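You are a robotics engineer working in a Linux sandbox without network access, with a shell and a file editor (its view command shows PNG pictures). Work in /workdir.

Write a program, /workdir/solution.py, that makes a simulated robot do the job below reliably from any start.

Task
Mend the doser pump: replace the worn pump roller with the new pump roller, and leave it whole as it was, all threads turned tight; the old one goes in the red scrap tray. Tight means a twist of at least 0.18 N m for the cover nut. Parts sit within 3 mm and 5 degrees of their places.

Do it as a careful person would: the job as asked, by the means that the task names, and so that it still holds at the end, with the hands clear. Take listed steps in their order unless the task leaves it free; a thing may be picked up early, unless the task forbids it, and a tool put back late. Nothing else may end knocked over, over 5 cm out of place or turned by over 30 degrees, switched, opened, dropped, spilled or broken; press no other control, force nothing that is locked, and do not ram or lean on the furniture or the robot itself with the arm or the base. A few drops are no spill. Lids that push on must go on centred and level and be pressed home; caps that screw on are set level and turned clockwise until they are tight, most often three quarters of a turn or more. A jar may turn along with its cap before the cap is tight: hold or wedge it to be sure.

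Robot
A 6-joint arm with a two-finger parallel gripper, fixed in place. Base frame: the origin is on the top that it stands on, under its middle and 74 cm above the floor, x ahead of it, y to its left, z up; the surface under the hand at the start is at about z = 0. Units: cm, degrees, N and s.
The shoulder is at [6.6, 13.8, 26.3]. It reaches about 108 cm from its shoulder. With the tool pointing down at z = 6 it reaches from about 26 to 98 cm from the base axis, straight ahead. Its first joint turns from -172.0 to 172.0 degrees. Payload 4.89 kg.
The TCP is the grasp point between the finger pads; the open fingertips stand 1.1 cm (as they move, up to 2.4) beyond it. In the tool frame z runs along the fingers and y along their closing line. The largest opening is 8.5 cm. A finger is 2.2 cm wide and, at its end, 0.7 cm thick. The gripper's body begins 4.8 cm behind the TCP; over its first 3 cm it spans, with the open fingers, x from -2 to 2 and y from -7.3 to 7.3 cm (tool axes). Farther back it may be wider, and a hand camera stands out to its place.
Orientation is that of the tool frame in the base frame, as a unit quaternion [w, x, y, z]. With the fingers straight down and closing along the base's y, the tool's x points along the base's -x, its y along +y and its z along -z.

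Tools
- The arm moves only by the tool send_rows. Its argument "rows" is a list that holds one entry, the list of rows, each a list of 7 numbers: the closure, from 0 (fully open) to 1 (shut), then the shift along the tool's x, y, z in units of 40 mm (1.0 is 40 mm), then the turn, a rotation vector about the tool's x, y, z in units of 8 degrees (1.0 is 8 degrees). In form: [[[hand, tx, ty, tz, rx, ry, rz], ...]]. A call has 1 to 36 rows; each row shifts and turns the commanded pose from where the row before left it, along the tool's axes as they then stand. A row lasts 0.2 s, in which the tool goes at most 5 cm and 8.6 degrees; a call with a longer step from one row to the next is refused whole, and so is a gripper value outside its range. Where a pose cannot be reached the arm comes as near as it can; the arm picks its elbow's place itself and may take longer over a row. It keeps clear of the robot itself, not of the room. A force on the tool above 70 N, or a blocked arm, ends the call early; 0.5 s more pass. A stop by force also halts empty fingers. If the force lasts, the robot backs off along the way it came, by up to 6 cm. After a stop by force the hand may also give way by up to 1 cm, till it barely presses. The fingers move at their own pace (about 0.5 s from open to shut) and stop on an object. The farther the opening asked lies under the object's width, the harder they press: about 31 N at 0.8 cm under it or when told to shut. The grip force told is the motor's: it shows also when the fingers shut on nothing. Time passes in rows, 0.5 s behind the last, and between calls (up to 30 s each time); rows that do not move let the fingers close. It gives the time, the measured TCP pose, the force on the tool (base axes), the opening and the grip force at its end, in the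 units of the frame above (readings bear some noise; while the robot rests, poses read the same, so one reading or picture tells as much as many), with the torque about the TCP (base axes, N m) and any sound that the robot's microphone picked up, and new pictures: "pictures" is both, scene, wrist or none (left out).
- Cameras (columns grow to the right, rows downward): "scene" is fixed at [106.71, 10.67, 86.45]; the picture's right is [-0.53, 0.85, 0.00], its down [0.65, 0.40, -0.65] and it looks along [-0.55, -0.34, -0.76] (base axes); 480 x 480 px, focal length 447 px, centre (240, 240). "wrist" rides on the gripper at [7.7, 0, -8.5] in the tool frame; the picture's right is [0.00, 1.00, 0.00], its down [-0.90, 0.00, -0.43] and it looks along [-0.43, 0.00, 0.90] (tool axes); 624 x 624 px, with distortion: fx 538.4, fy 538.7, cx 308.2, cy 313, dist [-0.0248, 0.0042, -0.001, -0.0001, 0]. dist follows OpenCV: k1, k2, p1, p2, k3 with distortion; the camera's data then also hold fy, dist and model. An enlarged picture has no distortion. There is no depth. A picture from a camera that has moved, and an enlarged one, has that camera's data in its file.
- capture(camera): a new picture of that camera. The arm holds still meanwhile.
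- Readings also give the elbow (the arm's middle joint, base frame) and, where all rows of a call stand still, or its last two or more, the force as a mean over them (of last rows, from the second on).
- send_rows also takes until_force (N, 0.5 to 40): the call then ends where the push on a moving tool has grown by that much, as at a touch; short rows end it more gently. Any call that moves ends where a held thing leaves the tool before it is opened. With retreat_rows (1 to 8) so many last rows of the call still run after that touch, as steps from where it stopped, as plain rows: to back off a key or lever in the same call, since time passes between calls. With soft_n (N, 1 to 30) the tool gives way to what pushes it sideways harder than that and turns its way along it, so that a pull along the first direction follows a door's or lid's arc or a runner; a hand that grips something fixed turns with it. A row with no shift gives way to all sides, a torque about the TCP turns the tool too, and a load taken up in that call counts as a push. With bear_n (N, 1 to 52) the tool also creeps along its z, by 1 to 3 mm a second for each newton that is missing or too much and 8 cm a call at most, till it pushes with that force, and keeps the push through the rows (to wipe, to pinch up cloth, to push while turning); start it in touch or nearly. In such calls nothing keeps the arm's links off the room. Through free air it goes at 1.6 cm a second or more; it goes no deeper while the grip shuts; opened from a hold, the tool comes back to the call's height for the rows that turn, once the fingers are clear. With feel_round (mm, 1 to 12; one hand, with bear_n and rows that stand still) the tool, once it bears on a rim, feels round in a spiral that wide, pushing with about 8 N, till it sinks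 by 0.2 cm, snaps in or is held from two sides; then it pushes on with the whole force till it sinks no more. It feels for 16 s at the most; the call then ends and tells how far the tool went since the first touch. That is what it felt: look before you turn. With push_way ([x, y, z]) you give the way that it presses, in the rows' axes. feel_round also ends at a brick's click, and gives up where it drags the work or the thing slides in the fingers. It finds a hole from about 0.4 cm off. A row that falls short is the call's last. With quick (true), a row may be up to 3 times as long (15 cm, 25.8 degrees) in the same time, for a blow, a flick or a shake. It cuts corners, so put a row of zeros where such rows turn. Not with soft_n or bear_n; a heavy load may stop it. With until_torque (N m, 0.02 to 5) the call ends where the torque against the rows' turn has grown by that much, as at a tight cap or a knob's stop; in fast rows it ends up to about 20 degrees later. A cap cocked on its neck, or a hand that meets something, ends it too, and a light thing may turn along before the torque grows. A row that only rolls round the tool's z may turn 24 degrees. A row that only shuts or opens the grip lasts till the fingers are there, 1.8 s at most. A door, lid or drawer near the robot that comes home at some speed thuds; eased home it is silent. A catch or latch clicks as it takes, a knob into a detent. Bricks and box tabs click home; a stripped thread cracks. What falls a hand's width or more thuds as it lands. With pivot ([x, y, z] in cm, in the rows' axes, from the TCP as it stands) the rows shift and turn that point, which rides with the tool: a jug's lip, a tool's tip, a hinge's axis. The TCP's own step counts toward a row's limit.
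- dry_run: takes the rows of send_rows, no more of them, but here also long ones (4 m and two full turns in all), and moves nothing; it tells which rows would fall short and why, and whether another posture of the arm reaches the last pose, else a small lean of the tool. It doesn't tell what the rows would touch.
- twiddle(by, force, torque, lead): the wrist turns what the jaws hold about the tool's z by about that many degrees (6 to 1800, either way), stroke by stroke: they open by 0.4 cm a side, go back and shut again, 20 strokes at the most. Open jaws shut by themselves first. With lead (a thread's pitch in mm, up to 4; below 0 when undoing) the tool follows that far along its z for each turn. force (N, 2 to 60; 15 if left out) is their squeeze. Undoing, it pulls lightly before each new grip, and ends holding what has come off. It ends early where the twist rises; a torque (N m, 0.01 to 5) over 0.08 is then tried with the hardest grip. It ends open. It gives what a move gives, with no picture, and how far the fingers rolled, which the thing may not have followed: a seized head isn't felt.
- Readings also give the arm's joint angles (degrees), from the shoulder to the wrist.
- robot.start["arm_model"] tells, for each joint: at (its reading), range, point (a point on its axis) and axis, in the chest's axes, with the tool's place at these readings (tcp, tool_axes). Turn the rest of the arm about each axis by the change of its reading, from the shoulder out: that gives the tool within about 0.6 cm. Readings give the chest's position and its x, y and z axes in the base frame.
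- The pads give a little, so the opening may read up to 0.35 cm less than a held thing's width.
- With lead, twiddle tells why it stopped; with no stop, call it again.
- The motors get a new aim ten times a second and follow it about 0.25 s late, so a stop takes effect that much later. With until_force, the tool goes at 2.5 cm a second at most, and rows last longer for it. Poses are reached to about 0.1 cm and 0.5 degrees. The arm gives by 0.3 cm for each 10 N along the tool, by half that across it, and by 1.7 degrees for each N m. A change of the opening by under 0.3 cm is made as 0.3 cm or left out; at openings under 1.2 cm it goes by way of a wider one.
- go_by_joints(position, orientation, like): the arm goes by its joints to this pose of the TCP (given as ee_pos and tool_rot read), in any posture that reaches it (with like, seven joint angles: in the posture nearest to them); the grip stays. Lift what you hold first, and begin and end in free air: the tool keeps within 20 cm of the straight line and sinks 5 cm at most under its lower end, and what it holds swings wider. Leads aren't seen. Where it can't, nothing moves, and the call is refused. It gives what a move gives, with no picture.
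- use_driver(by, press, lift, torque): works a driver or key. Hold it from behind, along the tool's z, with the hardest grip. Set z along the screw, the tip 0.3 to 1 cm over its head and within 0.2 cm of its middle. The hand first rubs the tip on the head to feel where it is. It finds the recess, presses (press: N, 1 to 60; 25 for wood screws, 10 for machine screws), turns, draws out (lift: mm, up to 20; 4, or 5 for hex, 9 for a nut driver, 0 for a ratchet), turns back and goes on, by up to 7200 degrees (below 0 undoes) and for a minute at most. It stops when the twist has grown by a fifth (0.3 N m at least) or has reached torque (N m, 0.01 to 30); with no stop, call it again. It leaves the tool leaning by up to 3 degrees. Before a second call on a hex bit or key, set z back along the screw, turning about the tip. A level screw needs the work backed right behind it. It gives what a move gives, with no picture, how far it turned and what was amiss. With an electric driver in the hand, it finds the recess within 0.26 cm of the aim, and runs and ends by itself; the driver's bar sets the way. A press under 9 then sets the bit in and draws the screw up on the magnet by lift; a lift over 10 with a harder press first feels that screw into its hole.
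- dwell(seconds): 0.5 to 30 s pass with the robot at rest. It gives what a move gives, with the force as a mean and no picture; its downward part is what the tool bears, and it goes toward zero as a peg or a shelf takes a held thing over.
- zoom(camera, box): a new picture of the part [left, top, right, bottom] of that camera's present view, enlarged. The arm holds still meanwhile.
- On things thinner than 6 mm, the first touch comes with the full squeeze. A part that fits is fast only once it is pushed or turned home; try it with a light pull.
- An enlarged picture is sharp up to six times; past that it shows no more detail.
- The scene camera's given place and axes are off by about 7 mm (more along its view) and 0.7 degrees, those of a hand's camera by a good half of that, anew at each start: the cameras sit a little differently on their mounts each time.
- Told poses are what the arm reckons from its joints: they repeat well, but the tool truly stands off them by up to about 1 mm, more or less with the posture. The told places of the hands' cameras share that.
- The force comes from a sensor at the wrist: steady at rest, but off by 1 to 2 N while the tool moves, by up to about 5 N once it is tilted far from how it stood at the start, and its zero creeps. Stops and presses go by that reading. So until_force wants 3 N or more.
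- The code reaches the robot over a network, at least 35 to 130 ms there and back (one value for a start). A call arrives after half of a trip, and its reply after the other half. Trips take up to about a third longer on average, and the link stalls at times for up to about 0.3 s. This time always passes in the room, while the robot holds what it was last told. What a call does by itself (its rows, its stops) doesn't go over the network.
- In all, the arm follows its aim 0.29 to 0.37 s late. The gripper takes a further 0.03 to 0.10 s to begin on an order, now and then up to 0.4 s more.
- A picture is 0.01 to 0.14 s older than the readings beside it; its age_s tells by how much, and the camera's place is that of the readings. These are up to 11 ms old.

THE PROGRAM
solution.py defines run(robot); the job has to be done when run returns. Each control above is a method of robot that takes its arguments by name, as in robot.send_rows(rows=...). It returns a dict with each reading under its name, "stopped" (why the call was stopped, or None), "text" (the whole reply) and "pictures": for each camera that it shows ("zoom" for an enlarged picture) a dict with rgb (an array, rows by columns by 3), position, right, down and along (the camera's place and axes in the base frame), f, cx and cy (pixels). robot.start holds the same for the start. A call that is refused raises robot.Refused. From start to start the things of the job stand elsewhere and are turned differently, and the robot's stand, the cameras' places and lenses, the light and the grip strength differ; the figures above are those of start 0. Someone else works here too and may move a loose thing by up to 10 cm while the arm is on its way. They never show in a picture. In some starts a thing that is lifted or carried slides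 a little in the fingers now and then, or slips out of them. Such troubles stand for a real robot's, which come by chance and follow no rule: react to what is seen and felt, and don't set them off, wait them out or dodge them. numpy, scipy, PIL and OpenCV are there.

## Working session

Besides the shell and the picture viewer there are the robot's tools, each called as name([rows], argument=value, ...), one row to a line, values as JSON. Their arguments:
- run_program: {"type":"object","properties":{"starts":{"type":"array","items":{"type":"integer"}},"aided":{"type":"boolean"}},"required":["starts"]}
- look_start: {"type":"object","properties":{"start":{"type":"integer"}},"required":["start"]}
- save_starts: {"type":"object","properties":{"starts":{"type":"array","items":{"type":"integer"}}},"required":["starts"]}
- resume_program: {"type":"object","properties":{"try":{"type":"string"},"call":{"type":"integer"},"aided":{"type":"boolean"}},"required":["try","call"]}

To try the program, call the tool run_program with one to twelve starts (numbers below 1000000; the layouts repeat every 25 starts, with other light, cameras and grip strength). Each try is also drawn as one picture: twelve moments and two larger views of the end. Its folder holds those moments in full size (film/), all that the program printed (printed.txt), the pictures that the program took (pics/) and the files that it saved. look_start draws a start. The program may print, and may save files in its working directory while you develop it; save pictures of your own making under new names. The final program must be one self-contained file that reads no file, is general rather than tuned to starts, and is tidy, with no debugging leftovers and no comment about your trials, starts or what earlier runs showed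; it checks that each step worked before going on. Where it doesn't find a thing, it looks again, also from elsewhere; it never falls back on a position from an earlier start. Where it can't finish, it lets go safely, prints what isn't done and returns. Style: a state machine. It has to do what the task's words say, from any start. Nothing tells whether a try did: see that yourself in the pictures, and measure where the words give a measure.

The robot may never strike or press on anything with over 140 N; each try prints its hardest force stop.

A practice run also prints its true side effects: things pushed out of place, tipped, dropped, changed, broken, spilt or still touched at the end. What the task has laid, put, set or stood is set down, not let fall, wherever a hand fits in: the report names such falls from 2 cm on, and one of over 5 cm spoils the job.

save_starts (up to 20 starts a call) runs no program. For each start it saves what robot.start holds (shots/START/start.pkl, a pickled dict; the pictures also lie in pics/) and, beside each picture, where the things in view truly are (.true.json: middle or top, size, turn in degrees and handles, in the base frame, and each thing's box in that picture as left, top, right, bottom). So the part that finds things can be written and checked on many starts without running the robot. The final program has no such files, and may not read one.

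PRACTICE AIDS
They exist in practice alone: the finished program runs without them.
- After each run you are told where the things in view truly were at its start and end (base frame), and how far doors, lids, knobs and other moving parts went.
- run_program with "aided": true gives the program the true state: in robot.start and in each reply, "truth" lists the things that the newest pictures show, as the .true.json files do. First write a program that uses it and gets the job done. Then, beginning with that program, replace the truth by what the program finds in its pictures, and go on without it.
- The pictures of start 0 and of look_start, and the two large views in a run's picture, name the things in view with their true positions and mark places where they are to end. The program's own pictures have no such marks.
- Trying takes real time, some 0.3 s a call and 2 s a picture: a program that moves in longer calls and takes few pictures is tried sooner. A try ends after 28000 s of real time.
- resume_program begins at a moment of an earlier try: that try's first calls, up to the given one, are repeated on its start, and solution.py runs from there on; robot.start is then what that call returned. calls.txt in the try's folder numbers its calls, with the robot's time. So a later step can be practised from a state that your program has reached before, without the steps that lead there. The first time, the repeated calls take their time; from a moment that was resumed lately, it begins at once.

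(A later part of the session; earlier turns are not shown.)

```bash
cd /workdir; ls; wc -l src/*; cat dev/build.sh; cat src/a_head.py src/b_shape.py
```

```text
dev
m.png
m1.png
pics
runs
shots
solution.py
src
start0
  104 src/a_head.py
  127 src/b_shape.py
  237 src/c_view.py
  104 src/d_find.py
   39 src/e_chart.py
  137 src/f_arm.py
  224 src/g_bench.py
  579 src/h_job.py
 1551 total
#!/bin/bash
cd /workdir; cat src/*.py dev/rec.py $1 > solution.py; python -m pyflakes solution.py 2>/dev/null; python -c "import ast;ast.parse(open('solution.py').read())"; wc -l solution.py
"""Mend the doser pump: swap its worn roller for the new one and close it up again.

Parts are found by fitting the edges of simple solid models to the hand camera's pictures.
Units are cm, degrees, N and N m; places are in the base frame unless a name says otherwise.
"""
import copy
import itertools
import math
from contextlib import suppress
from dataclasses import dataclass
from functools import cached_property, partial

import cv2
import numpy as np
from scipy import ndimage
from scipy.spatial.transform import Rotation

UP = np.array([0.0, 0.0, 1.0])


class Trouble(Exception):
    """A step cannot be done."""


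class Blocked(Trouble):
    """The arm did not get where it was sent."""


class Slipped(Exception):
    """The held part has left the fingers."""


# ---------------------------------------------------------------- geometry

def unit(vector):
    return vector / np.maximum(np.linalg.norm(vector, axis=-1, keepdims=True), 1e-9)


def wrap(angle, period=360.0):
    return (angle + period / 2) % period - period / 2


def turn(axis, angle):
    return Rotation.from_euler(axis, angle, degrees=True).as_matrix()


def bearing(vector):
    return math.degrees(math.atan2(vector[1], vector[0]))


def heading(angle):
    return np.array([math.cos(math.radians(angle)), math.sin(math.radians(angle)), 0.0])


def raised(place, z):
    return np.array([place[0], place[1], z], float)


def levelling(axis):
    """The least rotation that points an axis up."""
    return Rotation.align_vectors([UP], [axis])[0].as_matrix()


def apart(one, other):
    """Level distance between two places."""
    return math.hypot(one[0] - other[0], one[1] - other[1])


class Pose:
    """A rigid placement: rotation matrix and origin."""

    def __init__(self, pos=(0, 0, 0), rot=np.eye(3)):
        self.pos = np.array(pos, float)
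        self.rot = np.array(rot, float)

    def __matmul__(self, other):
        return Pose(self.apply(other.pos), self.rot @ other.rot)

    def apply(self, points):
        return np.asarray(points, float) @ self.rot.T + self.pos

    def inverse(self):
        return Pose(-self.rot.T @ self.pos, self.rot.T)

    def nudged(self, step, axes=np.eye(3)):
        """Shifted by step[:3] and turned about its origin by step[3:] (radians), in the given axes."""
        return Pose(self.pos + axes @ step[:3], cv2.Rodrigues(axes @ step[3:])[0] @ self.rot)

    def lifted(self, height):
        return Pose(self.pos + height * UP, self.rot)

    @property
    def axis(self):
        return self.rot[:, 2]

    @property
    def yaw(self):
        return bearing(self.rot[:, 0])

    @property
    def tilt(self):
        return math.degrees(math.acos(np.clip(self.rot[2, 2], -1, 1)))


# ---------------------------------------------------------------- models

def circle(x, y, radius, z):
    count = int(np.clip(22 * radius, 14, 72))
    angle = (np.arange(count) + 0.5) * 2 * np.pi / count
    cos, sin, zero = np.cos(angle), np.sin(angle), np.zeros(count)
    return np.c_[x + radius * cos, y + radius * sin, z + zero], np.c_[-sin, cos, zero]


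def line(start, end, spacing=0.3):
    start, end = np.array(start, float), np.array(end, float)
    count = max(2, round(np.linalg.norm(end - start) / spacing))
    share = (np.arange(count)[:, None] + 0.5) / count
    return start + share * (end - start), np.tile(unit(end - start), (count, 1))


class Shape:
    """Edges of a thing: upright drums (x, y, radius, foot, top) and marks (points, tangents).

    Drums hide what lies behind them, glass drums do not."""

    def __init__(self, drums=(), glass=(), marks=()):
        self.drums, self.glass, self.marks = list(drums), list(glass), list(marks)

    def __add__(self, other):
        return Shape(self.drums + other.drums, self.glass + other.glass, self.marks + other.marks)

    def at(self, x, y, z):
        def shifted(drums):
            return [(a + x, b + y, r, foot + z, top + z) for a, b, r, foot, top in drums]
        marks = [(points + (x, y, z), tangents) for points, tangents in self.marks]
        return Shape(shifted(self.drums), shifted(self.glass), marks)

    def swollen(self, margin):
        """A solid that wraps the shape, glass and all."""
        return Shape([(x, y, r + margin, foot - margin, top + margin)
                      for x, y, r, foot, top in self.drums + self.glass])

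    def lowest(self, pose):
        """Height of the lowest point of the shape at a pose."""
        sag = math.sin(math.radians(pose.tilt))
        return min(pose.apply((x, y, z))[2] - radius * sag
                   for x, y, radius, *ends in self.drums + self.glass for z in ends)

    def outline(self, eye):
        """Points and tangents of the edges seen from eye, all in the shape's frame."""
        edges = list(self.marks)
        for x, y, radius, foot, top in self.drums + self.glass:
            edges += [circle(x, y, radius, foot), circle(x, y, radius, top)]
            distance = apart(eye, (x, y))
            if distance > 1.5 * radius:
                spread = math.degrees(math.acos(radius / distance))
                for side in (-spread, spread):
                    at = (x, y, 0) + radius * heading(bearing(eye[:2] - (x, y)) + side)
                    edges.append(line(raised(at, foot), raised(at, top)))
        points, tangents = (np.vstack(column) for column in zip(*edges))
        seen = ~self.hides(points, eye)
        return points[seen], tangents[seen]

    def hides(self, points, eye):
        way = eye - points
        way[np.abs(way) < 1e-9] = 1e-9
        hidden = np.zeros(points.shape[:-1], bool)
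        for x, y, radius, foot, top in self.drums:
            off = points[..., :2] - (x, y)
            a, b = (way[..., :2] ** 2).sum(-1), (off * way[..., :2]).sum(-1)
            root = np.sqrt(np.maximum(b * b - a * ((off ** 2).sum(-1) - (radius - 0.02) ** 2), 0))
            low, high = ((z - points[..., 2]) / way[..., 2] for z in (foot + 0.02, top - 0.02))
            enter = np.maximum(np.maximum((-b - root) / a, np.minimum(low, high)), 0)
            hidden |= np.minimum((-b + root) / a, np.maximum(low, high)) > enter
        return hidden


@dataclass
class Kind:
    """A sort of part. Its frame has z along its bore and the origin under its foot."""
    shape: Shape
    height: float
    radius: float       # of its footprint
    width: float        # where it is gripped
    bite: float         # how far the fingertips reach below its top
    waist: float        # where along its bore it is gripped when it lies
    across: float       # the hand's yaw in the part's frame, for a grip on the pump
    is_round: bool
    rests: list         # ways to lie: tilt, and the height of its middle


# The pump's frame lies on the table under the rotor, x towards a stud, the hoses at -y.
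STUD_X, PIN_Y = 6.8, 2.5
BODY_TOP, RING_TOP, STUD_TOP, PIN_TOP, COVER_TOP, PUMP_TOP = 5.8, 7.2, 9.2, 9.5, 10.0, 11.6
ROLLER_SEAT, BRIDGE_SEAT, COVER_SEAT, NUT_SEAT = 6.2, 8.6, 7.2, 7.7
BOARD_TOP, TRAY_FLOOR, TRAY_RIM = 0.8, 0.4, 3.0
PITCH, THREAD = 0.1, 0.6

HOUSING = Shape(
    drums=[(x, 0, 0.9, BODY_TOP, RING_TOP) for x in (STUD_X, -STUD_X)] + [(0, 0, 5.2, BODY_TOP, RING_TOP)],
    marks=[circle(0, 0, 4.6, RING_TOP)]
    + [line((-7.4, y, 5.65), (7.4, y, 5.65), 0.7) for y in (-8.94, 6.94)]
    + [line((x, -8, 5.65), (x, 6, 5.65), 0.7) for x in (-8.34, 8.34)])
PUMP_BULK = Shape([(0, 0, 5.4, 0, PUMP_TOP), (STUD_X, 0, 1.5, 0, PUMP_TOP), (-STUD_X, 0, 1.5, 0, PUMP_TOP),
                   (0, -1, 9.2, 0, 7.2)] + [(x, y, 3.0, 0, BODY_TOP) for x in (6, -6) for y in (4.6, -6.6)])
PUMP_COLOURS = [
    ("green", BODY_TOP, lambda x, y: (abs(x) < 8) & (abs(y + 1) < 7.6) & (np.hypot(x, y) > 8)),
    ("teal", 6.6, lambda x, y: (abs(abs(x) - 2) < 0.6) & (abs(y + 7.7) < 0.9)),
    ("glass", 8.0, lambda x, y: np.hypot(x, y) < 4.5),
    ("black", 9.0, lambda x, y: np.hypot(abs(x) - STUD_X, y) < 1.0)]

NUT = Kind(
    Shape(drums=[(0, 0, 0.78, 0, 2.6), (0, 0, 1.295, 2.6, 3.83)]),
    height=3.83, radius=1.3, width=2.6, bite=1.2, waist=3.1, across=0, is_round=True,
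    rests=[(0, 1.92), (79, 1.14), (180, 1.92)])
COVER = Kind(
    Shape(glass=[(0, 0, 5.18, 0, 2.77), (0, 0, 1.67, 2.8, 4.35)] + [(x, 0, 1.0, 0, 0.5) for x in (STUD_X, -STUD_X)]),
    height=4.35, radius=7.8, width=3.4, bite=1.3, waist=3.6, across=90, is_round=False,
    rests=[(0, 2.18)])
BRIDGE = Kind(
    Shape(drums=[(0, 0, 1.08, 0.5, 2.05)] + [(0, y, 0.9, 0, 0.5) for y in (PIN_Y, -PIN_Y)],
          marks=[circle(0, y, 0.42, z) for y in (PIN_Y, -PIN_Y) for z in (0, 0.5)]
          + [line((x, y, 0.5), (x, 1.8 * y, 0.5)) for x in (0.6, -0.6) for y in (1, -1)]),
    height=2.05, radius=3.4, width=2.2, bite=1.3, waist=1.75, across=90, is_round=False,
    rests=[(0, 1.03), (90, 1.08), (180, 1.03)])
ROLLER = Kind(
    Shape(drums=[(0, 0, 1.25, 0, 2.39)], marks=[circle(0, 0, 0.42, z) for z in (0, 2.39)]),
    height=2.39, radius=1.25, width=2.5, bite=1.15, waist=1.5, across=90, is_round=True,
    rests=[(0, 1.2), (25, 1.6), (90, 1.25)])
```

```bash
cd /workdir; cat src/f_arm.py src/g_bench.py
```

```text
# ---------------------------------------------------------------- the arm

DOWN = np.diag([-1.0, 1.0, -1.0])
FULL_GAP = 8.5
ROLL_RANGE = 160.0


def hand(place, yaw, lean=0.0):
    """The tool pointing down. Its camera looks along yaw; a lean above zero raises the camera."""
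    return Pose(place, turn("z", yaw) @ DOWN @ turn("y", lean))


def facing(place):
    """The yaw at which the wrist's roll is in the middle of its range."""
    way = (place[0] - 6.0, place[1])
    return bearing(way) - math.degrees(math.asin(min(1.0, 13.4 / math.hypot(*way))))


def roll(place, yaw):
    return wrap(yaw - facing(place))


def attitude(pose):
    """A tool pose's yaw, unwrapped as the wrist has it, and its lean as a rotation vector."""
    _, _, z, w = Rotation.from_matrix(pose.rot @ DOWN).as_quat()
    yaw = math.degrees(2 * math.atan2(z, w))
    lean = Rotation.from_matrix(turn("z", -yaw) @ pose.rot @ DOWN).as_rotvec(degrees=True)
    return np.r_[facing(pose.pos) + roll(pose.pos, yaw), lean]


def between(start, goal, stride, swing):
    """Poses from start to goal in steps that fit a row."""
    first, change = attitude(start), attitude(goal) - attitude(start)
    count = max(1, math.ceil(np.linalg.norm(goal.pos - start.pos) / stride), math.ceil(np.linalg.norm(change) / swing))
    poses = []
    for share in np.arange(1, count + 1) / count:
        yaw, *lean = first + share * change
        rot = turn("z", yaw) @ Rotation.from_rotvec(lean, degrees=True).as_matrix() @ DOWN
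        poses.append(Pose(start.pos + share * (goal.pos - start.pos), rot))
    return poses


class Arm:
    """Moves of the tool. While it holds a part, any move raises Slipped once the part is gone."""

    def __init__(self, robot):
        self.robot, self.closure, self.held_width = robot, 0.0, None
        self.note(robot.start)

    def note(self, reply):
        w, x, y, z = reply["tool_rot"]
        self.pose = Pose(reply["ee_pos"], Rotation.from_quat([x, y, z, w]).as_matrix())
        self.gap, self.force = reply["finger_gap"], np.array(reply["contact_force"])
        self.stopped = reply["stopped"]
        if self.held_width and self.gap < self.held_width - 0.6:
            self.held_width = None
            raise Slipped

    @property
    def yaw(self):
        return attitude(self.pose)[0]

    def send(self, rows, **options):
        """Send rows; tells whether something stopped them."""
        for first in range(0, len(rows), 36):
            self.note(self.robot.send_rows(rows=[rows[first:first + 36]], **options))
            if self.stopped:
                return True
        return False

    def still(self, count=1):
        return [[self.closure, 0, 0, 0, 0, 0, 0]] * count

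    def rows(self, goals, stride=4.0, swing=8.0):
        rows, last = [], self.pose
        for goal in goals:
            for pose in between(last, goal, stride, swing):
                step = last.inverse() @ pose
                spin = Rotation.from_matrix(step.rot).as_rotvec(degrees=True)
                rows.append([self.closure, *(step.pos / 4).tolist(), *(spin / 8).tolist()])
                last = pose
            rows += self.still()
        return rows

    def reaches(self, *goals):
        return "short" not in self.robot.dry_run(rows=[self.rows(goals, 30.0, 30.0)[:36]])["text"]

    def move(self, *goals, stride=4.0):
        """Go through the poses in free air."""
        if self.send(self.rows(goals, stride) + self.still()):
            raise Blocked(f"the arm was stopped: {self.stopped}")
        if np.linalg.norm(self.pose.pos - goals[-1].pos) > 1.0:
            raise Blocked("a place is out of reach")

    def feel(self, goal, force=3.0, stride=0.2):
        """Go slowly towards a pose; tells whether a touch ended the way."""
        return self.send(self.rows([goal], stride), until_force=force)

    def feel_round(self):
        """Bear down and circle till the held part finds its hole."""
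        self.send(self.still(3), bear_n=10, feel_round=4)

    def twist(self, torque):
        """Turn what is between the fingers clockwise; tells whether the twist rose to the torque."""
        self.aim_gap(self.gap)
        reply = self.robot.twiddle(by=180, force=30, lead=10 * PITCH, torque=torque)
        self.note(reply)
        LOG("twiddle", reply["text"].replace("\n", " | ")[-330:])
        return "rose to the torque" in reply["text"]

    def rise(self, height):
        self.move(self.pose.lifted(height), stride=2.0)

    def roll_rows(self, angle, rate=22.0, lead=0.0):
        """Rows that raise the yaw by angle while the tool draws back by lead per turn."""
        count = max(1, math.ceil(abs(angle) / rate))
        return [[self.closure, 0, 0, -lead * angle / 360 / count / 4, 0, 0, -angle / count / 8]] * count

    def roll_to(self, yaw):
        if self.send(self.roll_rows(yaw - self.yaw) + self.still(2)):
            raise Blocked(f"the arm was stopped: {self.stopped}")

    def aim_gap(self, gap):
        """Set the opening that the next rows ask for."""
        self.closure, self.held_width = float(np.clip(1 - gap / FULL_GAP, 0, 1)), None

    def open(self, gap):
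        self.aim_gap(gap)
        self.send(self.still(2))

    def grip(self, width):
        """Shut on a part; tells whether the opening matches its width."""
        self.open(0.0)
        self.held_width = width if abs(self.gap - width) < 0.4 else None
        return self.held_width is not None


# ---------------------------------------------------------------- what stands where

NEAR_REACH, FAR_REACH = 31.0, 86.0
LEAN_LOW, LEAN_HIGH = -36.0, 56.0    # the hand's leans that bring a lying part upright
STANDING = 35.0                      # tilt up to which a part is taken from its top
SEEN = 0.5                           # support at which a thing counts as seen

# Level discs that wrap the hand: place in the tool's frame, radius, and how far it hangs below that.
HAND = np.array([(0, 2.4, 1.2, 1.4, 1.2), (0, -2.4, 1.2, 1.4, 1.2),
                 (0, 4.3, -3.5, 2.4, 1.8), (0, -4.3, -3.5, 2.4, 1.8),
                 (0, 0, -9, 4.5, 3.5), (8.3, 0, -8.5, 3.2, 2.4), (0, 0, -17, 6, 4), (0, 0, -24, 14, 11)])
CAMERA_DISC = 5


@dataclass(eq=False)
class Part:
    name: str
    kind: Kind
    colour: str
    seat: tuple            # its place in the pump's frame
    where: str = "pump"    # pump, hand, loose or tray
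    pose: Pose = None      # where it was last seen or put
    spot: Pose = None      # where it waits while the pump is open
    flip: float = 0.0      # 180 if the hand took it off the pump from the other side
    tries: int = 0
    balked: tuple = ()     # yaws at which the hand met something on its way down to it

    @property
    def bulk(self):
        return self.kind.shape.swollen(0.3), self.pose

    @property
    def lies(self):
        return STANDING < self.pose.tilt < 180 - STANDING

    def grip(self, yaw):
        """Where along its bore the fingers meet it at this yaw, and its width there."""
        by_its_ends = abs(heading(yaw + 90) @ self.pose.axis) > 0.7
        return (self.kind.height / 2, self.kind.height) if by_its_ends else (self.kind.waist, self.kind.width)


def grip_height(kind):
    return kind.height - kind.bite + tip_length(kind.width)


def grip_pose(part, yaw, lean=0.0):
    """The tool round a part: along its bore if it stands, else with the fingertips just off the ground."""
    kind, pose = part.kind, part.pose
    if pose.tilt < STANDING:
        return Pose(pose.apply((0, 0, grip_height(kind))), levelling(pose.axis).T @ hand(UP, yaw).rot)
    along, width = part.grip(yaw)
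    tool = hand(pose.apply((0, 0, along)), yaw, lean)
    spare = tool.pos[2] - kind.shape.lowest(pose) - 0.3 - 1.1 * abs(math.sin(math.radians(lean)))
    return tool @ Pose((0, 0, spare / math.cos(math.radians(lean)) - tip_length(width)))


class Bench:
    """What is known of the pump, its parts and the table round them."""

    def __init__(self):
        self.nuts = [Part(f"cover nut {number}", NUT, "black", (x, 0, NUT_SEAT))
                     for number, x in ((1, STUD_X), (2, -STUD_X))]
        self.cover = Part("cover", COVER, "glass", (0, 0, COVER_SEAT))
        self.bridge = Part("rotor bridge", BRIDGE, "teal", (0, 0, BRIDGE_SEAT))
        self.worn = Part("worn roller", ROLLER, "brown", (0, -PIN_Y, ROLLER_SEAT))
        self.sound = Part("sound roller", ROLLER, "white", (0, PIN_Y, ROLLER_SEAT))
        self.new = Part("new roller", ROLLER, "white", self.worn.seat, "loose")
        self.parts = [*self.nuts, self.cover, self.bridge, self.worn, self.sound, self.new]
        self.pump = self.chart = self.tray = self.in_work = None
        self.shunned = []

    # ---- the pump

    def seat_of(self, part):
        return self.pump @ Pose(part.seat)

    def on_pump(self, places):
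        local = self.pump.inverse().apply(places)
        return (abs(local[..., 0]) < 8.4) & (abs(local[..., 1] + 1) < 8)

    def pump_shape(self):
        return sum((part.kind.shape.at(*part.seat) for part in self.parts if part.where == "pump"), HOUSING)

    def set_pump(self, pose):
        self.pump = pose
        for part in self.parts:
            if part.where == "pump":
                part.pose = self.seat_of(part)

    def sight_pump(self, views, guess=None):
        """Correct the pump's pose by close pictures; tells whether the pump is there."""
        shape = self.pump_shape()
        pose = fit(shape, guess or self.pump, views, (0.3, 0.3, 0, 0, 0, 1.5), reach=0.25)
        LOG("pump", (pose.pos - self.pump.pos)[:2], wrap(pose.yaw - self.pump.yaw), support(shape, pose, views))
        if support(shape, pose, views) < 0.45:
            return False
        self.set_pump(pose)
        return True

    def spot_pump(self, views):
        """Search the pictures for the pump, whole or open; tells whether it was found."""
        _, rough = max((search_pump(view, self.pump.pos, 26, PUMP_COLOURS[:2]) for view in views),
                       key=lambda entry: entry[0])
        if rough is None:
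            return False
        turns = [rough @ Pose(rot=turn("z", angle)) for angle in np.arange(-15, 15.1, 1.5)]
        guesses = scan(self.pump_shape(), views, turns, plane((0, 0), 2.5, 0, 0.2).reshape(-1, 3), 0.2)
        return self.sight_pump(views, guesses[0])

    # ---- loose parts

    def hindrances(self, part):
        """The other parts, as far as they hide what is behind them."""
        return [other.bulk for other in self.parts if other is not part and other.pose
                and other.where != "hand" and not (other is self.cover and other.where == "pump")]

    def sight_part(self, part, views, reach=0.4):
        """Fit a loose part where it is believed to be: its support and its pose."""
        blocks = self.hindrances(part) + ([] if self.on_pump(part.pose.pos) else [(PUMP_BULK, self.pump)])
        return refine(part, part.pose, [view.behind(*blocks) for view in views], reach, by_colour=False)

    def spot_part(self, part, views, centre, span):
        """Search the pictures for a loose part; tells whether it was found."""
        views = [view.behind(*self.hindrances(part)) for view in views]
        levels = [((0, TRAY_FLOOR, BOARD_TOP), False)]
        found = []
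        if part.pose:
            levels += [((BODY_TOP + 0.2,), True)] + [((COVER_TOP,), True)] * (self.cover.where == "pump")
            found += [refine(part, self.seat_of(part).lifted(lift), views) for lift in (0, THREAD)]
        for floors, on_pump in levels:
            places = plane(centre, span, np.mean(floors) + 0.7 * part.kind.height)
            allowed = (self.on_pump(places) == on_pump) & (self.chart.read(self.chart.to_tall, places) > 0)
            seeing = views if on_pump else [view.behind((PUMP_BULK, self.pump)) for view in views]
            found += [search_part(part, seeing, place, floors) for place in patches(part, seeing, places, allowed, 5)]
        score, pose = max(found, key=lambda entry: entry[0], default=(0, None))
        LOG("spotted", part.name, score, pose and (pose.pos, pose.tilt), sorted([entry[0] for entry in found])[::-1][:4])
        if score < SEEN:
            return False
        if part.kind is ROLLER and pose.axis[2] < 0:
            pose = pose @ Pose((0, 0, ROLLER.height), turn("y", 180))
        if part.pose and pose.rot[:, 0] @ part.pose.rot[:, 0] < 0:
            pose = pose @ Pose(rot=turn("z", 180))
        part.pose = pose
        return True

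    # ---- room

    def solids(self):
        """Drums (x, y, radius, top) round the pump and the parts that lie, or are to lie, beside it."""
        drums = [(*self.pump.apply((x, y, 0))[:2], radius, top) for x, y, radius, _, top in PUMP_BULK.drums]
        for part in self.parts:
            pose = part.pose if part.where == "loose" else part.spot
            if pose and part is not self.in_work:
                drums += [(*pose.apply((x, y, top))[:2], radius, pose.pos[2] + top)
                          for x, y, radius, _, top in part.kind.shape.drums + part.kind.shape.glass]
        return drums + self.shunned

    def hand_room(self, places, rot):
        """For a tool at each of the places, the level room round each disc of the hand."""
        points = np.asarray(places)[..., None, :] + HAND[:, :3] @ rot.T
        level = points[..., 2] - HAND[:, 4]
        room = self.chart.read(self.chart.to_tall, points) + np.where(level > 10, 0.35 * level, 0)
        room = np.where(level < TRAY_RIM + 0.5, self.chart.read(self.chart.to_things, points), room)
        room = np.where(level > 27, 99, room)
        for x, y, radius, top in self.solids():
            distance = np.hypot(points[..., 0] - x, points[..., 1] - y) - radius
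            room = np.where(level < top, np.minimum(room, distance), room)
        return room - HAND[:, 3]

    def crowding(self, places, rot, first=0):
        return (np.maximum(2.5 - self.hand_room(places, rot)[..., first:], 0) ** 2).sum(-1)

    def free_places(self, footprint):
        """Places within reach, and how far a footprint (x, y, radius) stays from all things at each."""
        places = self.chart.cells[::2, ::2].reshape(-1, 3)
        distance = np.linalg.norm(places, axis=1)
        places = places[(distance > NEAR_REACH) & (distance < FAR_REACH)
                        & (self.chart.read(self.chart.to_things, places) > 2)]
        points = places[:, None] + footprint * (1, 1, 0)
        room = self.chart.read(self.chart.to_things, points)
        for x, y, radius, _ in self.solids():
            room = np.minimum(room, np.hypot(points[..., 0] - x, points[..., 1] - y) - radius)
        return places, (room - footprint[:, 2]).min(1)

    def choose_spot(self, kind):
        """A pose on bare table near the pump, with room for the part and for the hand."""
        drums = np.array(kind.shape.drums + kind.shape.glass)
        best = math.inf, None
        for yaw in range(0, 360, 20):
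            places, room = self.free_places(np.c_[(drums[:, :3] @ turn("z", yaw).T)[:, :2], drums[:, 2]])
            cost = (np.linalg.norm(places - self.pump.pos, axis=1) / 8 + 0.5 * np.maximum(6 - room, 0) ** 2
                    + self.crowding(places + grip_height(kind) * UP, hand(UP, yaw + kind.across).rot)
                    + np.where(room < 0.5, math.inf, 0))
            if len(cost) and cost.min() < best[0]:
                best = cost.min(), Pose(places[cost.argmin()], turn("z", yaw))
        if best[1] is None:
            raise Trouble("there is no room to lay a part down")
        return best[1]

    def leaning_sites(self, near):
        """Places on bare table, each with a yaw at which the hand can lean both ways; the best first."""
        places, room = self.free_places(np.array([(0, 0, 3.0)]))
        sites = []
        for yaw in range(0, 360, 15):
            cost = np.linalg.norm(places - near, axis=1) / 15 + 0.5 * np.maximum(6 - room, 0) ** 2
            cost += sum(self.crowding(places + 2.7 * UP, hand(UP, yaw, lean).rot) for lean in (LEAN_LOW, LEAN_HIGH))
            cost += 0.3 * np.maximum(np.linalg.norm(places + 20 * heading(yaw), axis=1) - 80, 0)
            fitting = (index for index in np.argsort(cost) if abs(roll(places[index], yaw)) < 90)
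            sites += [(cost[index], places[index], yaw) for index in itertools.islice(fitting, 0, 40, 10)]
        sites.sort(key=lambda site: site[0])
        LOG("sites", sites[:2])
        return [site[1:] for site in sites]

    def choose_sweep(self, place):
        """The widest range of yaws through which the hand can roll over a nut."""
        rolls = np.arange(-ROLL_RANGE, ROLL_RANGE + 1, 10)
        rooms = [self.hand_room(place, hand(place, facing(place) + angle).rot)[CAMERA_DISC] for angle in rolls]
        for steps in (30, 25, 20, 15):
            least = np.lib.stride_tricks.sliding_window_view(rooms, steps + 1).min(1)
            if least.max() > 1.5:
                break
        return facing(place) + rolls[[least.argmax(), least.argmax() + steps]]
```

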